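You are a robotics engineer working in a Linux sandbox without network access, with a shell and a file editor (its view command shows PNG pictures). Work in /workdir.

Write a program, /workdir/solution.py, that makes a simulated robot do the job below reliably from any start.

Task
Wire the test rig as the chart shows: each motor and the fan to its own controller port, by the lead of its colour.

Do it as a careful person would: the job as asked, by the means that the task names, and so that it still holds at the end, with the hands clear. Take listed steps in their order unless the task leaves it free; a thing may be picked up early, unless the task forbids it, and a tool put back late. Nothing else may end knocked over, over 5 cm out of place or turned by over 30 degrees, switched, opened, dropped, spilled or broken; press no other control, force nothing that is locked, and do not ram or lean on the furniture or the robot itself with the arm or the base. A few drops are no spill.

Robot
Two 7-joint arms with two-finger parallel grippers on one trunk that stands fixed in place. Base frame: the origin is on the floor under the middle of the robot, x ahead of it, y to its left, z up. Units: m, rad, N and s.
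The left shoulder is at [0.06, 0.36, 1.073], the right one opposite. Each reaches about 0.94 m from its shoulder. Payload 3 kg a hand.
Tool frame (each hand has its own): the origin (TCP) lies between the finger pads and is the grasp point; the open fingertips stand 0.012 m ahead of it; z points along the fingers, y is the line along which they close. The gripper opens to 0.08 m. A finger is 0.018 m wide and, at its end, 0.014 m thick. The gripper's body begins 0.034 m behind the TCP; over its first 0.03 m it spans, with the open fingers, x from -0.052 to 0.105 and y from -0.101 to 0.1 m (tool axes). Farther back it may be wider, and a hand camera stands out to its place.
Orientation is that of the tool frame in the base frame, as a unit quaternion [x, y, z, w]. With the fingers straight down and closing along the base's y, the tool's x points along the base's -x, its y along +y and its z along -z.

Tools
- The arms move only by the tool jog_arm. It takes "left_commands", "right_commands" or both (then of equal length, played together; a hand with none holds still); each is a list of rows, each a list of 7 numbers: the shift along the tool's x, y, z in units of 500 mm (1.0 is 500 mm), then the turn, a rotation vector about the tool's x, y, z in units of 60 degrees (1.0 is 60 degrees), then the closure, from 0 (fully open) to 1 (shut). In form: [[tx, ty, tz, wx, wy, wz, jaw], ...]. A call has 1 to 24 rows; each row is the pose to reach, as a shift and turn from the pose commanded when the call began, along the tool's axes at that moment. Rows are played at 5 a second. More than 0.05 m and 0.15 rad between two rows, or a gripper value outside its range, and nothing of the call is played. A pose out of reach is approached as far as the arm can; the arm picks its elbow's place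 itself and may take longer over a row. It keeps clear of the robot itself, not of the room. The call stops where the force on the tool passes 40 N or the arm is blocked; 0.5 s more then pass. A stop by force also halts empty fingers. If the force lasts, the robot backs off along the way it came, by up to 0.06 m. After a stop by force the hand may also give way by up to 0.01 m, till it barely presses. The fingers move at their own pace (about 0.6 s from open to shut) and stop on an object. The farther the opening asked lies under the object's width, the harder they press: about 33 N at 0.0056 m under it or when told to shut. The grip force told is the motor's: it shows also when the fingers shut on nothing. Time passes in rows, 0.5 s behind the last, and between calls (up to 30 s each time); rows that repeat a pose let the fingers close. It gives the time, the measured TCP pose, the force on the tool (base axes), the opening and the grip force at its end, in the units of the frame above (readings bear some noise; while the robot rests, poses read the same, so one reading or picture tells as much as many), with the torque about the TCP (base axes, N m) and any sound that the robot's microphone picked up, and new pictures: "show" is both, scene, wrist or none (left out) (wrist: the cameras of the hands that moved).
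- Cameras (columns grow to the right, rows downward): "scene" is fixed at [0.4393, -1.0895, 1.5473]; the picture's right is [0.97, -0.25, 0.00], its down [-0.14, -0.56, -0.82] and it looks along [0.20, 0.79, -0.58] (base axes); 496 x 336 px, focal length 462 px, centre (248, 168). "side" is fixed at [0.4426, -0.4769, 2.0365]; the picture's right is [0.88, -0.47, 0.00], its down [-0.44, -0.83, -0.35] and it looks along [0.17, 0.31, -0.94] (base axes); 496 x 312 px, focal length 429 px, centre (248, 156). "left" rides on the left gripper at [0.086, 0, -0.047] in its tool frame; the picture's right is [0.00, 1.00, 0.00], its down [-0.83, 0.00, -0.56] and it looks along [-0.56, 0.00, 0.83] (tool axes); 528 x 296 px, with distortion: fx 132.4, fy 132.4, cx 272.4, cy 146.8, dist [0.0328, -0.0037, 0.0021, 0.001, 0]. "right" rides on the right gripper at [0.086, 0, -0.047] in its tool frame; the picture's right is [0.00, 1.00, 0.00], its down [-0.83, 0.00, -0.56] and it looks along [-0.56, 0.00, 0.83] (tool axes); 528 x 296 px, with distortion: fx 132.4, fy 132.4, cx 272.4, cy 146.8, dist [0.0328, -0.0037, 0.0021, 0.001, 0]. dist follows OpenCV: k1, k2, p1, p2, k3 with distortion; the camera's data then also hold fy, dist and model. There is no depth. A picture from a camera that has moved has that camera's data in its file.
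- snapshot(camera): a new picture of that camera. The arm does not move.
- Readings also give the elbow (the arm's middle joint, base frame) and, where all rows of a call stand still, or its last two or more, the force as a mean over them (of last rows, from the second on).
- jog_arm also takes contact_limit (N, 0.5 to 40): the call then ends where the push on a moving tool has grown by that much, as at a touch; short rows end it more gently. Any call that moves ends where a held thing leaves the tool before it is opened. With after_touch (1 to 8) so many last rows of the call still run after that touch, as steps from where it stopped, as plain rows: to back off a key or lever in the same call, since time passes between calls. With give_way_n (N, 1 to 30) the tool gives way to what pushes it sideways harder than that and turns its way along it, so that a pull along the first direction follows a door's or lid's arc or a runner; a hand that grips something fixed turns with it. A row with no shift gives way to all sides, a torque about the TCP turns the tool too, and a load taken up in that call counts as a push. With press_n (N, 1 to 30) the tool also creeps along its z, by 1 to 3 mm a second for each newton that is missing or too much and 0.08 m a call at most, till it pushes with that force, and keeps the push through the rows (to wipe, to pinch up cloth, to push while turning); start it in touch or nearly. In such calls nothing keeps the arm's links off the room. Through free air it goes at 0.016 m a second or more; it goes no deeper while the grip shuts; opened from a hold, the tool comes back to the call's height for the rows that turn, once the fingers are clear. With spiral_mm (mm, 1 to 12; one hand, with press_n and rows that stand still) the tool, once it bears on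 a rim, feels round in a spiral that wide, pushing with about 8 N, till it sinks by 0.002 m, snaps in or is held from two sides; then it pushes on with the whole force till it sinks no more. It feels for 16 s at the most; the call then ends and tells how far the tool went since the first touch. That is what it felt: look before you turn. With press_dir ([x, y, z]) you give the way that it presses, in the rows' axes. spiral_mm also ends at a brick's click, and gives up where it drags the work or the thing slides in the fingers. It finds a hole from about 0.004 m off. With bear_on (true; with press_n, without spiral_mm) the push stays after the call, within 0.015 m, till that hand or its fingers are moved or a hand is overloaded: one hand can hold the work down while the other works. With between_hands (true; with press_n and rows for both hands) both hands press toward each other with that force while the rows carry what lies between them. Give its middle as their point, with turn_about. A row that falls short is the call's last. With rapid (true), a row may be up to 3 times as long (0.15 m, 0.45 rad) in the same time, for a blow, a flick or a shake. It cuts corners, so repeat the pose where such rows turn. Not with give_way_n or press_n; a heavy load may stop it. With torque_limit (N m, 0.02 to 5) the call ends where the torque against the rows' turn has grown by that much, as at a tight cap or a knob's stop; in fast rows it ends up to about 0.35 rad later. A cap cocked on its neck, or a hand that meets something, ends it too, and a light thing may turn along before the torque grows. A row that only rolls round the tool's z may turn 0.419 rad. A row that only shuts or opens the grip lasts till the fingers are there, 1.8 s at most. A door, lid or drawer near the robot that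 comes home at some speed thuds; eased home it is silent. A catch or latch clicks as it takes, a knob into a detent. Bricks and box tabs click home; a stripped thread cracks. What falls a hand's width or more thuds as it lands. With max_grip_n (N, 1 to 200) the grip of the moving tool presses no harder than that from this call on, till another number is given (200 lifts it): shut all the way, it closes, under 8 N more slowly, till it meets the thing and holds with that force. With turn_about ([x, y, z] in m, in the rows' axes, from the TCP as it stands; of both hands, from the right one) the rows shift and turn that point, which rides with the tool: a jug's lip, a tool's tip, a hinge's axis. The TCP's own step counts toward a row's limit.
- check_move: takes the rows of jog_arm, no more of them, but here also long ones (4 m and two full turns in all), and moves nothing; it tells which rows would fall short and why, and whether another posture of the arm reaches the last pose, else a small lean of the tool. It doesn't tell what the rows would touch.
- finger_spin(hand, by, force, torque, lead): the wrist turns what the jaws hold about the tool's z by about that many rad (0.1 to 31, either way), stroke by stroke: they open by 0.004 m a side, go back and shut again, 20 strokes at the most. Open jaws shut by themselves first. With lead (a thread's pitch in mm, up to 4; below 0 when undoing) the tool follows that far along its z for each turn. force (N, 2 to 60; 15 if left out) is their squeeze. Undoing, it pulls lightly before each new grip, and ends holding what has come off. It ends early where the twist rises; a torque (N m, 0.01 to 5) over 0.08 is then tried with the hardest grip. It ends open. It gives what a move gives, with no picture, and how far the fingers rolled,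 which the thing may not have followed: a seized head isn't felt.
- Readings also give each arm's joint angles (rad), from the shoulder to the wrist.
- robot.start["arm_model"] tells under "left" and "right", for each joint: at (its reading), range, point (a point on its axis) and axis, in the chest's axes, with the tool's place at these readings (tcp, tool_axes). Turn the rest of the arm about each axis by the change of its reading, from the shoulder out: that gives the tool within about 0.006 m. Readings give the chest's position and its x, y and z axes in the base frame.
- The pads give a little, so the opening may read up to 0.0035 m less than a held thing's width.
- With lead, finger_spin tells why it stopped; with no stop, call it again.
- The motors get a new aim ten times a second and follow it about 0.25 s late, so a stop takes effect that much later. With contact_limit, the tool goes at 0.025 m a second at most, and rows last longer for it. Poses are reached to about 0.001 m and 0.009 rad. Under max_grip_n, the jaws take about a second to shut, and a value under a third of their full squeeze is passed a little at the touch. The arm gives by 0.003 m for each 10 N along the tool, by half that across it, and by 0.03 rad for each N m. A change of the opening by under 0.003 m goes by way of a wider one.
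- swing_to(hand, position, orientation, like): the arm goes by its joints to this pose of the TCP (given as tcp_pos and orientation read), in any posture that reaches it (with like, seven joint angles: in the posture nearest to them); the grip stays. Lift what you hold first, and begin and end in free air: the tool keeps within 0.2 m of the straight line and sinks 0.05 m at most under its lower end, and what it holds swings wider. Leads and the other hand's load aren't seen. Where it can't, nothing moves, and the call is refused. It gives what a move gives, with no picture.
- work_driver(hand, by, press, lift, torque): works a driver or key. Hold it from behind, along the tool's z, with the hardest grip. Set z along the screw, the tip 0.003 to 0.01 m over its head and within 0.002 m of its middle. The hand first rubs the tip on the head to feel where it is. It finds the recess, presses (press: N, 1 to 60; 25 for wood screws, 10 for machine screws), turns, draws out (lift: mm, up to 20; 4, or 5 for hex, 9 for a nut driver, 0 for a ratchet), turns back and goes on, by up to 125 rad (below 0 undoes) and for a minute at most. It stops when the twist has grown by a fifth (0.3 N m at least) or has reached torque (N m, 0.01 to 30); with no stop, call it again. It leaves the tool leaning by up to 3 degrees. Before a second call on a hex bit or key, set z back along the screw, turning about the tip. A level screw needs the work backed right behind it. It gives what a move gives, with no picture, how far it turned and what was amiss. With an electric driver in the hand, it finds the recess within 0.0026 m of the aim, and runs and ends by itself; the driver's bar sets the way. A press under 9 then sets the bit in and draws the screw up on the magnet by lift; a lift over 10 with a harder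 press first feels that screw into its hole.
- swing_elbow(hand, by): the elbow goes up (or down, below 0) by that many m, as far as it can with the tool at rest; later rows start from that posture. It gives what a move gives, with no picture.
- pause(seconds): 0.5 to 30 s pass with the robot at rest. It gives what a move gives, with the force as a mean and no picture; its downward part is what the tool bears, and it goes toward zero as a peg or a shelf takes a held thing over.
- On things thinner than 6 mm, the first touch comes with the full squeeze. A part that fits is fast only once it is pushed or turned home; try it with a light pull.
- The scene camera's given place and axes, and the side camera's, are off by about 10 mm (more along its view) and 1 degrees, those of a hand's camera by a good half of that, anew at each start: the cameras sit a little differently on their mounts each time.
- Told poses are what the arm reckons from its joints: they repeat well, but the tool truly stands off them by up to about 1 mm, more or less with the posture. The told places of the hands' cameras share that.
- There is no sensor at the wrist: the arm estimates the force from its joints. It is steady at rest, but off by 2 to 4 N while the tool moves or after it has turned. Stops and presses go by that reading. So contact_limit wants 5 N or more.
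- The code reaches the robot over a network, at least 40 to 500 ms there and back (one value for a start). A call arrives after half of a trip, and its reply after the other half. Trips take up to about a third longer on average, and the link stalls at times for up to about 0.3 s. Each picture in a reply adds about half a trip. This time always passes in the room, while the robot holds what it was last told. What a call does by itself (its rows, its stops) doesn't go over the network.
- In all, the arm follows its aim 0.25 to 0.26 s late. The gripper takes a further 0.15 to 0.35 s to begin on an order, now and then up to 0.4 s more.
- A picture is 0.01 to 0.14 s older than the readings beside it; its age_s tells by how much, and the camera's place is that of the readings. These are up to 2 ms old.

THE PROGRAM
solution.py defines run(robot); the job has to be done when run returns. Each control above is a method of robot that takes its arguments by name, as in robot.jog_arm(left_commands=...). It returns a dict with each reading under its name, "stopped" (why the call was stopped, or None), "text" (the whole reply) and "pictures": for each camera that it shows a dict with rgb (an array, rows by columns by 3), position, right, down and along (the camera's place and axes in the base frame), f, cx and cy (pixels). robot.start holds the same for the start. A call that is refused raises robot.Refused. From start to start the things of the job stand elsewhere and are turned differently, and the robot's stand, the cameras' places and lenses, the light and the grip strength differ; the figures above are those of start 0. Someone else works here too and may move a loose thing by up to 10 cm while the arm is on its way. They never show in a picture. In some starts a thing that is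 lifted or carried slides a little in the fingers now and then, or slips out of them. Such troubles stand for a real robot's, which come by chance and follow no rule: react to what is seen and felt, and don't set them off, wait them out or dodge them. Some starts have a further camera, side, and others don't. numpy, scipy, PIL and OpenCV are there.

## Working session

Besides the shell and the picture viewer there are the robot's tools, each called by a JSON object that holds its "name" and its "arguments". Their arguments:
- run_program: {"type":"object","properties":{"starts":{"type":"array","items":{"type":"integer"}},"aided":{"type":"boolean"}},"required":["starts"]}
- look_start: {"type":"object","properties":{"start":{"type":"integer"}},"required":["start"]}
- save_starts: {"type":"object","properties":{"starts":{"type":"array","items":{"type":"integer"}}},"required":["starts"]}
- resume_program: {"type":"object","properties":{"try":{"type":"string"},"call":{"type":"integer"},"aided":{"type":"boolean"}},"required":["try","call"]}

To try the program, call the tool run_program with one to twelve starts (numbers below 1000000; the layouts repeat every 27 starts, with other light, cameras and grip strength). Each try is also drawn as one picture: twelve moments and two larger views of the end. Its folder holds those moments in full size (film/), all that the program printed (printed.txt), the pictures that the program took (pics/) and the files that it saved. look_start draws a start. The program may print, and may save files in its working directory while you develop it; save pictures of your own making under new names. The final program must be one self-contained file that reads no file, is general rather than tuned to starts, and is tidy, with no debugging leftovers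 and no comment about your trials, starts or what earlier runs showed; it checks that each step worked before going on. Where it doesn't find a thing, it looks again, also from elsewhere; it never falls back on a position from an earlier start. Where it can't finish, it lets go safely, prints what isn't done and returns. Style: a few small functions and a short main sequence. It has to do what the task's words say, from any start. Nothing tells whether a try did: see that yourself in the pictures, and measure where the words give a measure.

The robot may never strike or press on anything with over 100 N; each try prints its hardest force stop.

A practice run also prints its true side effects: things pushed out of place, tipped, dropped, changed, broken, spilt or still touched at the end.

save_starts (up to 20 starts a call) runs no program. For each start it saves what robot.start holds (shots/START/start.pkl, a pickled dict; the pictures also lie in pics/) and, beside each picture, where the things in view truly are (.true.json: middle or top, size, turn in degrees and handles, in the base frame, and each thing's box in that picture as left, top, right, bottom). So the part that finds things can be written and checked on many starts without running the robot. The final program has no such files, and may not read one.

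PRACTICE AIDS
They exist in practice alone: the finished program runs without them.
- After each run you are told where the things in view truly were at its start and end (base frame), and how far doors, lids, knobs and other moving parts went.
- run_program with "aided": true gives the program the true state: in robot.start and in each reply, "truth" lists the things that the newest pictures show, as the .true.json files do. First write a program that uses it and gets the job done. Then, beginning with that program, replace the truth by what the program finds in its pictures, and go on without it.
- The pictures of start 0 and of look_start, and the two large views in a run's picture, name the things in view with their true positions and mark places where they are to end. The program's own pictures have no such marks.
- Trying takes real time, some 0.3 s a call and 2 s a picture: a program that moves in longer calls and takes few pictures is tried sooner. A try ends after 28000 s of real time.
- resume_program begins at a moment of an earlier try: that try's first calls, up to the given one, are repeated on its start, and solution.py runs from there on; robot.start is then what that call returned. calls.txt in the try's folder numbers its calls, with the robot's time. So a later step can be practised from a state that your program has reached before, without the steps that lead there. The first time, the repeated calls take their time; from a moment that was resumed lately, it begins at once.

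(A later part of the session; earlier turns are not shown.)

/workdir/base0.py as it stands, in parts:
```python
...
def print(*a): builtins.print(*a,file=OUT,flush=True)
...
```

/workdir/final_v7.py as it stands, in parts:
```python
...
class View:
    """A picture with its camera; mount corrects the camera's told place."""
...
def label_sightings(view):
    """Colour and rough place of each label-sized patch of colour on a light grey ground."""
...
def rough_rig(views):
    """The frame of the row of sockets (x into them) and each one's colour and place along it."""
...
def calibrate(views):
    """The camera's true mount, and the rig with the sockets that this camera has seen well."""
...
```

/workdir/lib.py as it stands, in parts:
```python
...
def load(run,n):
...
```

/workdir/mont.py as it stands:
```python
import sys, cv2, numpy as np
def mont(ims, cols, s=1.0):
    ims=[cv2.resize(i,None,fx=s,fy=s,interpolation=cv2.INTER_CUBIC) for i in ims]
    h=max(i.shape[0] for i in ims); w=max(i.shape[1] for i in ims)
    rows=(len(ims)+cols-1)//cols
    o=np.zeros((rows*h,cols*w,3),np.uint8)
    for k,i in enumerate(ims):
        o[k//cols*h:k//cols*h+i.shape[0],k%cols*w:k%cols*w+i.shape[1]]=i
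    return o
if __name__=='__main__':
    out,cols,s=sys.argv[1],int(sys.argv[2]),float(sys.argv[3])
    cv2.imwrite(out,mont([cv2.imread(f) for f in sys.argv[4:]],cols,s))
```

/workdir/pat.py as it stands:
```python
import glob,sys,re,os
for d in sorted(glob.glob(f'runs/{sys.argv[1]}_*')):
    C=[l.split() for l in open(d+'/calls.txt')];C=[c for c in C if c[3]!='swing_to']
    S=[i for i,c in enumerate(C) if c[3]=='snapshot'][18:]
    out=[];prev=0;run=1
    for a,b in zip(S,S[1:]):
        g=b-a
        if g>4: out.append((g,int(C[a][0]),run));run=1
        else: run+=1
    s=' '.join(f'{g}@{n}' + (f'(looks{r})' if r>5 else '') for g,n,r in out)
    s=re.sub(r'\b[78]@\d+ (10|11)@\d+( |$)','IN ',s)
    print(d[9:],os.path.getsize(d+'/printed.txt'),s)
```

View /workdir/v/ab.png

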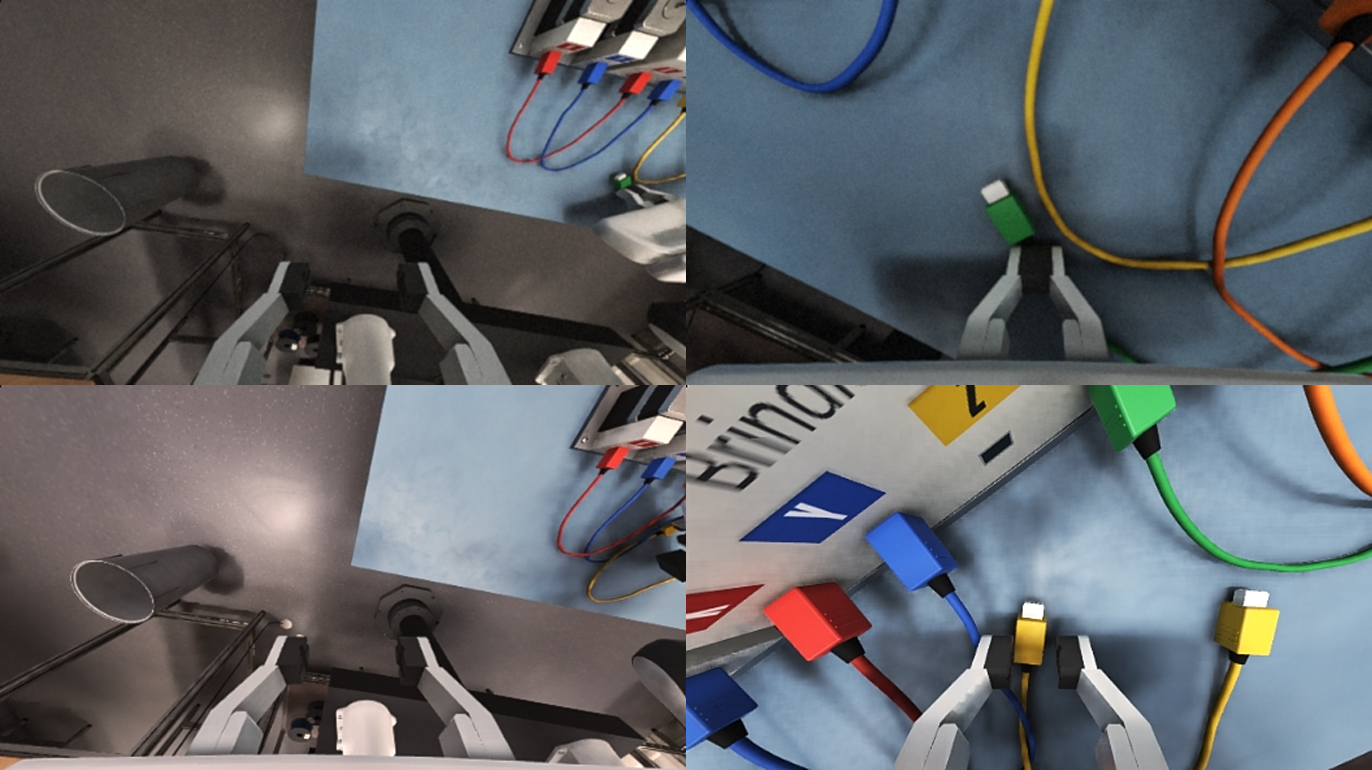

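{"name": "run_program", "arguments": {"starts": [192,196,197,200,202,203,205,206,207,208,212,214], "aided": false}}

```text
start 192: the program ran to its end; ended at 955 s after 573 calls; force stops 0; side effects: none; picture: runs/034_start192/film.png
truly, at the start (base frame, m): red lead middle [0.64, 0.344, 0.743]; red plug middle [0.712, 0.42, 0.746], turned -72.0 degrees; red plug middle [0.743, 0.325, 0.746], turned -72.0 degrees; blue lead middle [0.552, 0.081, 0.742]; blue plug middle [0.638, 0.14, 0.746], turned -84.0 degrees; blue plug middle [0.648, 0.04, 0.746], turned -84.0 degrees; yellow lead middle [0.681, 0.11, 0.743]; yellow plug middle [0.749, 0.18, 0.746], turned -80.0 degrees; yellow plug middle [0.767, 0.082, 0.746], turned -79.0 degrees; green lead middle [0.63, 0.003, 0.745]; green plug middle [0.728, 0.025, 0.746], turned -104.0 degrees; green plug middle [0.704, -0.072, 0.746], turned -104.0 degrees; orange lead middle [0.547, -0.163, 0.742]; orange plug middle [0.625, -0.094, 0.746], turned -78.0 degrees; orange plug middle [0.647, -0.192, 0.746], turned -78.0 degrees
truly, at the end (base frame, m): red lead middle [0.695, 0.24, 0.756]; red plug middle [0.783, 0.309, 0.77], turned -90.0 degrees; red plug middle [0.783, 0.171, 0.77], turned -90.0 degrees; blue lead middle [0.693, 0.181, 0.757]; blue plug middle [0.783, 0.24, 0.77], turned -90.0 degrees; blue plug middle [0.783, 0.123, 0.77], turned -90.0 degrees; yellow lead middle [0.706, -0.01, 0.76]; yellow plug middle [0.782, 0.074, 0.77], turned -89.0 degrees; yellow plug middle [0.782, -0.09, 0.77], turned -90.0 degrees; green lead middle [0.702, -0.061, 0.755]; green plug middle [0.782, 0.027, 0.77], turned -90.0 degrees; green plug middle [0.782, -0.155, 0.77], turned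 -90.0 degrees; orange lead middle [0.703, -0.121, 0.757]; orange plug middle [0.782, -0.021, 0.77], turned -90.0 degrees; orange plug middle [0.782, -0.22, 0.77], turned -90.0 degrees

start 196: the program ran to its end; ended at 243 s after 120 calls; force stops 0; side effects: none; picture: runs/034_start196/film.png
truly, at the start (base frame, m): red lead middle [0.663, 0.249, 0.743]; red plug middle [0.767, 0.262, 0.746], turned -112.0 degrees; red plug middle [0.73, 0.169, 0.746], turned -112.0 degrees; blue lead middle [0.597, 0.03, 0.744]; blue plug middle [0.676, 0.098, 0.746], turned -79.0 degrees; blue plug middle [0.697, 0.0, 0.747], turned -79.0 degrees; yellow lead middle [0.675, 0.001, 0.743]; yellow plug middle [0.773, 0.038, 0.746], turned -98.0 degrees; yellow plug middle [0.759, -0.061, 0.746], turned -98.0 degrees; green lead middle [0.635, -0.146, 0.743]; green plug middle [0.739, -0.14, 0.746], turned -115.0 degrees; green plug middle [0.697, -0.23, 0.746], turned -115.0 degrees; orange lead middle [0.633, -0.378, 0.743]; orange plug middle [0.726, -0.33, 0.746], turned -92.0 degrees; orange plug middle [0.723, -0.43, 0.746], turned -92.0 degrees
truly, at the end (base frame, m): red lead middle [0.663, 0.249, 0.743]; red plug middle [0.767, 0.262, 0.746], turned -112.0 degrees; red plug middle [0.73, 0.169, 0.746], turned -112.0 degrees; blue lead middle [0.597, 0.03, 0.744]; blue plug middle [0.676, 0.098, 0.746], turned -79.0 degrees; blue plug middle [0.697, 0.0, 0.747], turned -79.0 degrees; yellow lead middle [0.675, 0.001, 0.743]; yellow plug middle [0.773, 0.038, 0.746], turned -98.0 degrees; yellow plug middle [0.759, -0.061, 0.746], turned -98.0 degrees; green lead middle [0.635, -0.146, 0.743]; green plug middle [0.739, -0.14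, 0.746], turned -115.0 degrees; green plug middle [0.697, -0.23, 0.746], turned -115.0 degrees; orange lead middle [0.633, -0.378, 0.743]; orange plug middle [0.726, -0.33, 0.746], turned -92.0 degrees; orange plug middle [0.723, -0.43, 0.746], turned -92.0 degrees
Not wired: red, blue, yellow, green, orange (not all the sockets were found).

start 197: the program ran to its end; ended at 889 s after 557 calls; force stops 0; side effects: none; picture: runs/034_start197/film.png
truly, at the start (base frame, m): red lead middle [0.522, 0.119, 0.742]; red plug middle [0.609, 0.177, 0.746], turned -85.0 degrees; red plug middle [0.617, 0.077, 0.746], turned -84.0 degrees; blue lead middle [0.56, 0.049, 0.743]; blue plug middle [0.628, 0.126, 0.746], turned -75.0 degrees; blue plug middle [0.668, 0.012, 0.747], turned -85.0 degrees; yellow lead middle [0.651, -0.002, 0.743]; yellow plug middle [0.714, 0.081, 0.746], turned -68.0 degrees; yellow plug middle [0.755, -0.01, 0.746], turned -65.0 degrees; green lead middle [0.654, -0.189, 0.743]; green plug middle [0.742, -0.132, 0.746], turned -84.0 degrees; green plug middle [0.748, -0.232, 0.746], turned -87.0 degrees; orange lead middle [0.635, -0.23, 0.744]; orange plug middle [0.731, -0.191, 0.746], turned -96.0 degrees; orange plug middle [0.72, -0.29, 0.746], turned -96.0 degrees
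truly, at the end (base frame, m): red lead middle [0.695, 0.14, 0.756]; red plug middle [0.782, 0.21, 0.77], turned -90.0 degrees; red plug middle [0.782, 0.071, 0.77], turned -90.0 degrees; blue lead middle [0.693, 0.081, 0.756]; blue plug middle [0.782, 0.14, 0.77], turned -90.0 degrees; blue plug middle [0.782, 0.023, 0.77], turned -89.0 degrees; yellow lead middle [0.697, -0.108, 0.758]; yellow plug middle [0.782, -0.025, 0.77], turned -89.0 degrees; yellow plug middle [0.782, -0.19, 0.77], turned -90.0 degrees; green lead middle [0.701, -0.164, 0.755]; green plug middle [0.782, -0.073, 0.77], turned -89.0 degrees; green plug middle [0.782, -0.255, 0.77], turned -90.0 degrees; orange lead middle [0.703, -0.22, 0.758]; orange plug middle [0.782, -0.121, 0.77], turned -90.0 degrees; orange plug middle [0.782, -0.32, 0.77], turned -90.0 degrees

start 200: the program ran to its end; ended at 896 s after 548 calls; force stops 0; side effects: none; picture: runs/034_start200/film.png
truly, at the start (base frame, m): red lead middle [0.548, 0.208, 0.742]; red plug middle [0.605, 0.295, 0.746], turned -62.0 degrees; red plug middle [0.652, 0.207, 0.747], turned -62.0 degrees; blue lead middle [0.523, 0.1, 0.741]; blue plug middle [0.617, 0.145, 0.746], turned -93.0 degrees; blue plug middle [0.612, 0.045, 0.746], turned -93.0 degrees; yellow lead middle [0.673, 0.2, 0.743]; yellow plug middle [0.773, 0.229, 0.746], turned -103.0 degrees; yellow plug middle [0.751, 0.131, 0.746], turned -103.0 degrees; green lead middle [0.564, -0.106, 0.743]; green plug middle [0.631, -0.027, 0.746], turned -69.0 degrees; green plug middle [0.667, -0.12, 0.746], turned -69.0 degrees; orange lead middle [0.583, -0.213, 0.743]; orange plug middle [0.687, -0.21, 0.746], turned -117.0 degrees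; orange plug middle [0.642, -0.299, 0.746], turned -117.0 degrees
truly, at the end (base frame, m): red lead middle [0.695, 0.24, 0.759]; red plug middle [0.782, 0.309, 0.771], turned -90.0 degrees; red plug middle [0.783, 0.17, 0.77], turned -90.0 degrees; blue lead middle [0.693, 0.181, 0.756]; blue plug middle [0.783, 0.24, 0.77], turned -90.0 degrees; blue plug middle [0.782, 0.123, 0.77], turned -90.0 degrees; yellow lead middle [0.697, -0.008, 0.757]; yellow plug middle [0.782, 0.075, 0.77], turned -90.0 degrees; yellow plug middle [0.782, -0.091, 0.77], turned -90.0 degrees; green lead middle [0.701, -0.065, 0.755]; green plug middle [0.782, 0.026, 0.77], turned -89.0 degrees; green plug middle [0.782, -0.155, 0.77], turned -90.0 degrees; orange lead middle [0.703, -0.12, 0.758]; orange plug middle [0.782, -0.021, 0.77], turned -90.0 degrees; orange plug middle [0.782, -0.22, 0.77], turned -90.0 degrees

start 202: the program ran to its end; ended at 906 s after 556 calls; force stops 0; side effects: none; picture: runs/034_start202/film.png
truly, at the start (base frame, m): red lead middle [0.557, 0.045, 0.743]; red plug middle [0.628, 0.121, 0.746], turned -72.0 degrees; red plug middle [0.66, 0.026, 0.746], turned -72.0 degrees; blue lead middle [0.676, 0.1, 0.743]; blue plug middle [0.772, 0.109, 0.746], turned -114.0 degrees; blue plug middle [0.732, 0.018, 0.746], turned -114.0 degrees; yellow lead middle [0.621, -0.052, 0.743]; yellow plug middle [0.724, -0.037, 0.746], turned -110.0 degrees; yellow plug middle [0.689, -0.131, 0.746], turned -110.0 degrees; green lead middle [0.596, -0.236, 0.743]; green plug middle [0.692, -0.196, 0.746], turned -97.0 degrees; green plug middle [0.681, -0.296, 0.746], turned -96.0 degrees; orange lead middle [0.593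, -0.402, 0.743]; orange plug middle [0.69, -0.365, 0.746], turned -98.0 degrees; orange plug middle [0.676, -0.464, 0.746], turned -98.0 degrees
truly, at the end (base frame, m): red lead middle [0.695, 0.09, 0.757]; red plug middle [0.782, 0.159, 0.771], turned -90.0 degrees; red plug middle [0.782, 0.02, 0.77], turned -90.0 degrees; blue lead middle [0.7, 0.034, 0.756]; blue plug middle [0.782, 0.09, 0.77], turned -90.0 degrees; blue plug middle [0.782, -0.027, 0.77], turned -90.0 degrees; yellow lead middle [0.697, -0.158, 0.758]; yellow plug middle [0.782, -0.075, 0.77], turned -90.0 degrees; yellow plug middle [0.782, -0.24, 0.77], turned -90.0 degrees; green lead middle [0.701, -0.214, 0.756]; green plug middle [0.782, -0.123, 0.77], turned -90.0 degrees; green plug middle [0.782, -0.305, 0.77], turned -90.0 degrees; orange lead middle [0.703, -0.27, 0.758]; orange plug middle [0.782, -0.171, 0.77], turned -90.0 degrees; orange plug middle [0.782, -0.37, 0.77], turned -90.0 degrees

start 203: the program ran to its end; ended at 909 s after 580 calls; force stops 0; side effects: none; picture: runs/034_start203/film.png
truly, at the start (base frame, m): red lead middle [0.683, 0.281, 0.743]; red plug middle [0.787, 0.276, 0.746], turned -121.0 degrees; red plug middle [0.735, 0.191, 0.746], turned -121.0 degrees; blue lead middle [0.63, -0.019, 0.743]; blue plug middle [0.705, 0.054, 0.746], turned -75.0 degrees; blue plug middle [0.732, -0.042, 0.746], turned -75.0 degrees; yellow lead middle [0.657, -0.038, 0.745]; yellow plug middle [0.751, 0.012, 0.746], turned -96.0 degrees; yellow plug middle [0.741, -0.088, 0.746], turned -96.0 degrees; green lead middle [0.577, -0.142, 0.743]; green plug middle [0.664, -0.085, 0.746], turned -86.0 degrees; green plug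 middle [0.671, -0.185, 0.746], turned -86.0 degrees; orange lead middle [0.632, -0.336, 0.743]; orange plug middle [0.719, -0.279, 0.746], turned -85.0 degrees; orange plug middle [0.728, -0.378, 0.746], turned -85.0 degrees
truly, at the end (base frame, m): red lead middle [0.695, 0.141, 0.755]; red plug middle [0.782, 0.21, 0.77], turned -90.0 degrees; red plug middle [0.782, 0.071, 0.77], turned -90.0 degrees; blue lead middle [0.693, 0.081, 0.757]; blue plug middle [0.782, 0.14, 0.77], turned -90.0 degrees; blue plug middle [0.782, 0.023, 0.771], turned -90.0 degrees; yellow lead middle [0.7, -0.114, 0.758]; yellow plug middle [0.782, -0.025, 0.77], turned -90.0 degrees; yellow plug middle [0.783, -0.19, 0.77], turned -90.0 degrees; green lead middle [0.7, -0.164, 0.757]; green plug middle [0.782, -0.073, 0.77], turned -90.0 degrees; green plug middle [0.782, -0.255, 0.771], turned -90.0 degrees; orange lead middle [0.703, -0.22, 0.756]; orange plug middle [0.782, -0.121, 0.77], turned -89.0 degrees; orange plug middle [0.782, -0.32, 0.77], turned -90.0 degrees

start 205: the program ran to its end; ended at 820 s after 555 calls; force stops 0; side effects: none; picture: runs/034_start205/film.png
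truly, at the start (base frame, m): red lead middle [0.641, 0.262, 0.743]; red plug middle [0.717, 0.333, 0.746], turned -76.0 degrees; red plug middle [0.742, 0.236, 0.746], turned -76.0 degrees; blue lead middle [0.576, 0.043, 0.743]; blue plug middle [0.677, 0.065, 0.747], turned -108.0 degrees; blue plug middle [0.65, -0.033, 0.746], turned -108.0 degrees; yellow lead middle [0.67, 0.044, 0.743]; yellow plug middle [0.772, 0.065, 0.746], turned -107.0 degrees; yellow plug middle [0.743, -0.03, 0.746], turned -107.0 degrees; green lead middle [0.609, -0.157, 0.743]; green plug middle [0.714, -0.152, 0.746], turned -116.0 degrees; green plug middle [0.67, -0.242, 0.746], turned -116.0 degrees; orange lead middle [0.56, -0.382, 0.743]; orange plug middle [0.63, -0.304, 0.746], turned -71.0 degrees; orange plug middle [0.663, -0.399, 0.746], turned -71.0 degrees
truly, at the end (base frame, m): red lead middle [0.695, 0.14, 0.756]; red plug middle [0.782, 0.21, 0.77], turned -90.0 degrees; red plug middle [0.782, 0.071, 0.77], turned -90.0 degrees; blue lead middle [0.693, 0.081, 0.757]; blue plug middle [0.782, 0.14, 0.77], turned -90.0 degrees; blue plug middle [0.783, 0.023, 0.77], turned -90.0 degrees; yellow lead middle [0.697, -0.107, 0.758]; yellow plug middle [0.782, -0.025, 0.77], turned -90.0 degrees; yellow plug middle [0.782, -0.19, 0.77], turned -90.0 degrees; green lead middle [0.701, -0.164, 0.755]; green plug middle [0.782, -0.073, 0.77], turned -90.0 degrees; green plug middle [0.782, -0.255, 0.77], turned -90.0 degrees; orange lead middle [0.703, -0.22, 0.758]; orange plug middle [0.782, -0.121, 0.77], turned -90.0 degrees; orange plug middle [0.782, -0.32, 0.771], turned -90.0 degrees

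start 206: the program ran to its end; ended at 809 s after 508 calls; force stops 0; side effects: none; picture: runs/034_start206/film.png
truly, at the start (base frame, m): red lead middle [0.588, 0.193, 0.743]; red plug middle [0.634, 0.286, 0.746], turned -55.0 degrees; red plug middle [0.691, 0.205, 0.746], turned -55.0 degrees; blue lead middle [0.658, 0.043, 0.743]; blue plug middle [0.713, 0.131, 0.746], turned -60.0 degrees; blue plug middle [0.762, 0.044, 0.746], turned -60.0 degrees; yellow lead middle [0.654, -0.166, 0.747]; yellow plug middle [0.734, -0.099, 0.746], turned -80.0 degrees; yellow plug middle [0.751, -0.198, 0.746], turned -80.0 degrees; green lead middle [0.556, -0.063, 0.743]; green plug middle [0.657, -0.038, 0.746], turned -105.0 degrees; green plug middle [0.632, -0.135, 0.746], turned -105.0 degrees; orange lead middle [0.589, -0.303, 0.743]; orange plug middle [0.693, -0.3, 0.746], turned -117.0 degrees; orange plug middle [0.647, -0.389, 0.746], turned -117.0 degrees
truly, at the end (base frame, m): red lead middle [0.694, 0.14, 0.758]; red plug middle [0.782, 0.21, 0.77], turned -90.0 degrees; red plug middle [0.782, 0.071, 0.77], turned -90.0 degrees; blue lead middle [0.693, 0.081, 0.756]; blue plug middle [0.782, 0.14, 0.77], turned -90.0 degrees; blue plug middle [0.782, 0.023, 0.77], turned -90.0 degrees; yellow lead middle [0.699, -0.109, 0.757]; yellow plug middle [0.782, -0.025, 0.77], turned -89.0 degrees; yellow plug middle [0.782, -0.19, 0.77], turned -90.0 degrees; green lead middle [0.7, -0.164, 0.758]; green plug middle [0.782, -0.073, 0.77], turned -90.0 degrees; green plug middle [0.782, -0.255, 0.77], turned -90.0 degrees; orange lead middle [0.703, -0.22, 0.757]; orange plug middle [0.782, -0.121, 0.77], turned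 -90.0 degrees; orange plug middle [0.782, -0.32, 0.77], turned -91.0 degrees

start 207: the program ran to its end; ended at 1035 s after 584 calls; force stops 0; side effects: none; picture: runs/034_start207/film.png
truly, at the start (base frame, m): red lead middle [0.621, 0.317, 0.743]; red plug middle [0.725, 0.32, 0.746], turned -117.0 degrees; red plug middle [0.68, 0.231, 0.746], turned -117.0 degrees; blue lead middle [0.629, 0.129, 0.743]; blue plug middle [0.724, 0.171, 0.746], turned -95.0 degrees; blue plug middle [0.716, 0.072, 0.746], turned -95.0 degrees; yellow lead middle [0.665, -0.004, 0.743]; yellow plug middle [0.769, 0.0, 0.746], turned -117.0 degrees; yellow plug middle [0.724, -0.089, 0.746], turned -117.0 degrees; green lead middle [0.648, -0.186, 0.743]; green plug middle [0.761, -0.163, 0.746], turned -124.0 degrees; green plug middle [0.705, -0.246, 0.746], turned -124.0 degrees; orange lead middle [0.521, -0.201, 0.739]; orange plug middle [0.624, -0.191, 0.747], turned -113.0 degrees; orange plug middle [0.585, -0.283, 0.746], turned -113.0 degrees; wiring chart middle [1.008, -0.174, 0.873], turned -92.0 degrees
truly, at the end (base frame, m): red lead middle [0.695, 0.141, 0.758]; red plug middle [0.782, 0.21, 0.77], turned -90.0 degrees; red plug middle [0.782, 0.071, 0.77], turned -90.0 degrees; blue lead middle [0.693, 0.082, 0.756]; blue plug middle [0.782, 0.14, 0.77], turned -90.0 degrees; blue plug middle [0.782, 0.023, 0.77], turned -90.0 degrees; yellow lead middle [0.698, -0.107, 0.756]; yellow plug middle [0.782, -0.025, 0.77], turned -90.0 degrees; yellow plug middle [0.782, -0.19, 0.771], turned -90.0 degrees; green lead middle [0.706, -0.181, 0.755]; green plug middle [0.782, -0.073, 0.77], turned -90.0 degrees; green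 plug middle [0.782, -0.255, 0.77], turned -91.0 degrees; orange lead middle [0.703, -0.22, 0.76]; orange plug middle [0.782, -0.121, 0.771], turned -90.0 degrees; orange plug middle [0.782, -0.32, 0.77], turned -91.0 degrees

start 208: the program ran to its end; ended at 1033 s after 561 calls; force stops 0; side effects: none; picture: runs/034_start208/film.png
truly, at the start (base frame, m): red lead middle [0.671, 0.229, 0.743]; red plug middle [0.774, 0.235, 0.746], turned -116.0 degrees; red plug middle [0.732, 0.144, 0.746], turned -116.0 degrees; blue lead middle [0.53, 0.025, 0.741]; blue plug middle [0.607, 0.096, 0.746], turned -76.0 degrees; blue plug middle [0.631, -0.001, 0.746], turned -76.0 degrees; yellow lead middle [0.653, 0.042, 0.747]; yellow plug middle [0.751, 0.071, 0.746], turned -102.0 degrees; yellow plug middle [0.73, -0.026, 0.746], turned -102.0 degrees; green lead middle [0.648, -0.09, 0.743]; green plug middle [0.752, -0.089, 0.746], turned -118.0 degrees; green plug middle [0.705, -0.177, 0.746], turned -118.0 degrees; orange lead middle [0.646, -0.317, 0.743]; orange plug middle [0.713, -0.237, 0.746], turned -69.0 degrees; orange plug middle [0.749, -0.33, 0.746], turned -69.0 degrees
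truly, at the end (base frame, m): red lead middle [0.695, 0.19, 0.756]; red plug middle [0.782, 0.26, 0.77], turned -90.0 degrees; red plug middle [0.782, 0.121, 0.77], turned -90.0 degrees; blue lead middle [0.693, 0.136, 0.756]; blue plug middle [0.782, 0.19, 0.77], turned -90.0 degrees; blue plug middle [0.782, 0.073, 0.77], turned -90.0 degrees; yellow lead middle [0.699, -0.057, 0.756]; yellow plug middle [0.782, 0.025, 0.77], turned -90.0 degrees; yellow plug middle [0.782, -0.14, 0.77], turned -90.0 degrees; green lead middle [0.701, -0.114, 0.755]; green plug middle [0.782, -0.023, 0.77], turned -90.0 degrees; green plug middle [0.782, -0.205, 0.77], turned -90.0 degrees; orange lead middle [0.702, -0.169, 0.761]; orange plug middle [0.782, -0.071, 0.77], turned -89.0 degrees; orange plug middle [0.782, -0.27, 0.77], turned -90.0 degrees

start 212: the program ran to its end; ended at 1117 s after 663 calls; force stops 0; side effects: none; picture: runs/034_start212/film.png
truly, at the start (base frame, m): red lead middle [0.657, 0.173, 0.743]; red plug middle [0.73, 0.249, 0.746], turned -72.0 degrees; red plug middle [0.76, 0.153, 0.746], turned -72.0 degrees; blue lead middle [0.567, -0.036, 0.743]; blue plug middle [0.668, -0.01, 0.746], turned -104.0 degrees; blue plug middle [0.643, -0.107, 0.746], turned -104.0 degrees; yellow lead middle [0.664, -0.051, 0.745]; yellow plug middle [0.752, -0.005, 0.746], turned -87.0 degrees; yellow plug middle [0.757, -0.105, 0.746], turned -87.0 degrees; green lead middle [0.597, -0.264, 0.743]; green plug middle [0.681, -0.201, 0.746], turned -82.0 degrees; green plug middle [0.695, -0.3, 0.746], turned -82.0 degrees; orange lead middle [0.669, -0.397, 0.743]; orange plug middle [0.773, -0.403, 0.746], turned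 -122.0 degrees; orange plug middle [0.72, -0.488, 0.746], turned -122.0 degrees
truly, at the end (base frame, m): red lead middle [0.695, 0.091, 0.756]; red plug middle [0.782, 0.16, 0.77], turned -90.0 degrees; red plug middle [0.783, 0.021, 0.77], turned -90.0 degrees; blue lead middle [0.693, 0.032, 0.757]; blue plug middle [0.782, 0.09, 0.771], turned -90.0 degrees; blue plug middle [0.782, -0.027, 0.77], turned -90.0 degrees; yellow lead middle [0.699, -0.152, 0.757]; yellow plug middle [0.782, -0.075, 0.77], turned -90.0 degrees; yellow plug middle [0.782, -0.24, 0.77], turned -90.0 degrees; green lead middle [0.7, -0.214, 0.757]; green plug middle [0.782, -0.123, 0.771], turned -90.0 degrees; green plug middle [0.782, -0.305, 0.77], turned -90.0 degrees; orange lead middle [0.703, -0.269, 0.758]; orange plug middle [0.782, -0.171, 0.77], turned -90.0 degrees; orange plug middle [0.782, -0.37, 0.77], turned -90.0 degrees

start 214: the program ran to its end; ended at 1154 s after 580 calls; force stops 0; side effects: none; picture: runs/034_start214/film.png
truly, at the start (base frame, m): red lead middle [0.635, 0.234, 0.743]; red plug middle [0.729, 0.279, 0.746], turned -93.0 degrees; red plug middle [0.724, 0.179, 0.746], turned -93.0 degrees; blue lead middle [0.585, -0.032, 0.744]; blue plug middle [0.679, 0.015, 0.747], turned -91.0 degrees; blue plug middle [0.675, -0.085, 0.746], turned -92.0 degrees; yellow lead middle [0.672, 0.039, 0.743]; yellow plug middle [0.772, 0.068, 0.746], turned -103.0 degrees; yellow plug middle [0.75, -0.03, 0.746], turned -103.0 degrees; green lead middle [0.588, -0.222, 0.743]; green plug middle [0.687, -0.187, 0.746], turned -99.0 degrees; green plug middle [0.671, -0.286, 0.746], turned -99.0 degrees; orange lead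 middle [0.709, -0.451, 0.743]; orange plug middle [0.753, -0.357, 0.746], turned -54.0 degrees; orange plug middle [0.812, -0.438, 0.746], turned -54.0 degrees
truly, at the end (base frame, m): red lead middle [0.695, 0.09, 0.756]; red plug middle [0.783, 0.16, 0.77], turned -90.0 degrees; red plug middle [0.782, 0.02, 0.77], turned -90.0 degrees; blue lead middle [0.693, 0.032, 0.757]; blue plug middle [0.782, 0.09, 0.77], turned -90.0 degrees; blue plug middle [0.782, -0.027, 0.77], turned -90.0 degrees; yellow lead middle [0.697, -0.158, 0.759]; yellow plug middle [0.782, -0.075, 0.77], turned -90.0 degrees; yellow plug middle [0.782, -0.24, 0.77], turned -90.0 degrees; green lead middle [0.701, -0.214, 0.755]; green plug middle [0.782, -0.123, 0.77], turned -90.0 degrees; green plug middle [0.782, -0.305, 0.77], turned -90.0 degrees; orange lead middle [0.703, -0.27, 0.758]; orange plug middle [0.782, -0.171, 0.77], turned -90.0 degrees; orange plug middle [0.782, -0.37, 0.77], turned -90.0 degrees
```

```bash
cd /workdir && python pat.py 034 && cmp solution.py final_v7.py && echo same
```

```text
start192 0 IN IN IN IN 15@159 14@184 IN IN IN IN IN IN 15@365 15@384 15@403 15@422 15@441 15@460 15@479 15@499 14@518 15@536 14@555
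start196 78 
start197 0 14@53 14@76 IN IN IN IN IN IN IN IN IN IN 15@367 15@386 15@406 15@425 15@444 15@463 15@482 15@501 15@520 14@539
start200 0 IN IN IN IN 14@158 IN IN IN IN IN IN 15@340 15@359 15@378 15@397 14@416 15@434 15@453 15@472 15@492 15@511 14@530
start202 0 IN IN IN IN IN IN 14@213 IN 15@263 IN IN IN 15@367 15@386 15@405 15@424 15@443 15@462 15@481 15@500 15@519 14@538
start203 0 IN IN IN IN 14@160 IN 14@209 IN IN IN IN 15@340 IN 15@390 15@410 15@429 15@448 15@467 15@486 15@505 15@524 15@543 14@562
start205 0 IN IN IN IN 14@158 IN IN IN IN 15@287 IN IN 15@365 15@384 15@403 15@422 15@441 15@460 15@479 15@498 15@517 14@536
start206 0 IN IN IN IN IN IN IN IN IN IN 15@318 15@338 15@357 15@376 15@395 15@414 15@433 15@452 15@471 14@490
start207 0 IN IN IN IN IN 15@186 IN IN 15@263 IN 15@314 IN IN 15@394 15@414 15@433 15@452 15@471 15@490 15@509 15@528 15@547 14@566
start208 0 15@53 IN IN IN IN IN 15@213 IN IN IN IN IN 15@371 15@391 15@410 15@429 15@448 15@467 15@486 15@505 15@524 14@543
start212 0 IN 15@80 IN IN 14@161(looks7) 7@188(looks7) 10@195 7@219(looks7) 10@226 14@250(looks7) 15@277(looks7) 7@305(looks7) 10@312 7@339(looks9) 10@346 15@369(looks7) IN IN IN 15@473 15@493 15@512 15@531 15@550 15@569 15@588 15@607 15@626 14@645
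start214 0 7@61(looks9) 10@68 7@95(looks9) 10@102 7@130(looks9) 10@137 IN 14@184 14@208 IN IN IN IN IN IN 15@390 15@410 15@429 15@448 15@467 15@486 15@505 15@524 15@543 14@562
same
```

```bash
cd /workdir && cat > t_196.py <<'EOF'
import sys,pickle,glob,json
from final_v7 import *
np.set_printoptions(precision=3,suppress=True,linewidth=220)
def pic(f):
    j=json.load(open(f[:-3]+'json'));j['rgb']=cv2.imread(f)[...,::-1];return j
d='runs/034_start196'
for n in('left','right'):
    F=sorted(glob.glob(d+f'/pics/*_{n}.png'));print(n,len(F))
    V=[View(pic(f)) for f in F[:10]]
    for v in V[1:]: print('  ',' '.join(f'{c[0]}{p[1]*1e3:.0f}/{p[0]*1e3:.0f}' for c,p in sorted(label_sightings(v),key=lambda s:-s[1][1])))
    r=rough_rig(V[1:]);print(r.colours,r.frame.p,r.along+r.frame.p[1])
    m,r=calibrate(V);print(r.colours,r.frame.p,r.along+r.frame.p[1])
EOF
python t_196.py; python mont.py v/s196.png 3 0.9 $(ls runs/034_start196/pics/*_left.png | sed -n '2p;6p;8p') $(ls runs/034_start196/pics/*_right.png | sed -n '2p;3p;5p;6p;7p;8p')
```

```text
left 28
   y225/490 b96/795 b19/673 y-16/699 b-18/792 g-86/724 g-110/791 g-155/690 o-225/663
   y135/790 r123/522 b102/791 b-11/789 g-42/721
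   r237/724 b96/796 y81/600 b50/702 b47/639 y19/709 g-17/675 g-42/730
   r232/699 r218/754 r163/717 b97/794 b51/707 y28/695 y14/747 g-11/672
   b95/795 y58/700 y5/708 y-5/750 y-9/645 b-17/793 g-30/685 g-53/737
   b95/796 y41/640 b-20/794 y-54/648 o-55/648 g-58/696 g-78/733 y-88/640 g-111/792 g-112/668
   r111/703 b96/798 b57/688 r26/797 y18/701 b-21/796 g-100/729 y-113/644 g-114/794 g-138/666 g-158/701 o-160/793 y-202/772
   b91/790 b80/672 r27/790 y-18/742 g-70/735 g-110/788 y-134/774
   y187/561 o157/796 y2/729 g-41/645 g-50/730 g-114/703 o-142/789
['orange', 'yellow', 'blue', 'red', 'blue', 'green', 'orange'] [ 0.791 -0.11   0.77 ] [ 0.157  0.135  0.096  0.027 -0.018 -0.111 -0.151]
['orange', 'blue', 'red', 'blue', 'green', 'orange'] [ 0.794 -0.11   0.77 ] [ 0.161  0.091  0.022 -0.026 -0.122 -0.17 ]
right 28
   r163/793 b91/792 b63/671 b49/617 r21/791 b-23/635 b-28/790 y-77/790 g-125/789 o-173/788 y-242/788 g-306/787 o-367/785
   r24/793 b-25/793 y-74/792 g-123/791 o-172/791 y-241/790 g-307/789 o-372/788
   g-216/725 g-312/788 o-373/791
   g-210/729 y-238/792 g-306/791 o-372/790
   y-75/661 y-115/697 g-121/792 y-121/746 g-155/689 o-170/791 g-172/733 y-241/790 g-308/789 o-350/669 o-359/721 o-360/786
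   b34/687 r22/791 b-28/791 y-76/790 g-125/728 g-125/789 o-174/789 g-183/700 y-235/786
   r189/744 r161/791 r126/719 b89/790 r19/789 y-27/737 b-29/788 g-53/670 y-76/787 g-118/785
   r27/791 y-8/749 b-15/791 y-16/672 y-71/790 g-121/790 g-161/656 o-165/788 g-190/703
   r134/688 b-4/684 y-44/730 y-66/792 b-73/702 y-115/733 y-238/790 o-387/730
['red', 'blue', 'red', 'blue', 'yellow', 'green', 'orange', 'yellow', 'green', 'orange'] [0.79  0.089 0.77 ] [ 0.162  0.09   0.022 -0.028 -0.075 -0.122 -0.172 -0.24  -0.307 -0.372]
['red', 'blue', 'red', 'blue', 'yellow', 'green', 'orange', 'yellow', 'green', 'orange'] [0.794 0.089 0.77 ] [ 0.161  0.091  0.022 -0.026 -0.074 -0.122 -0.17  -0.239 -0.304 -0.369]
```

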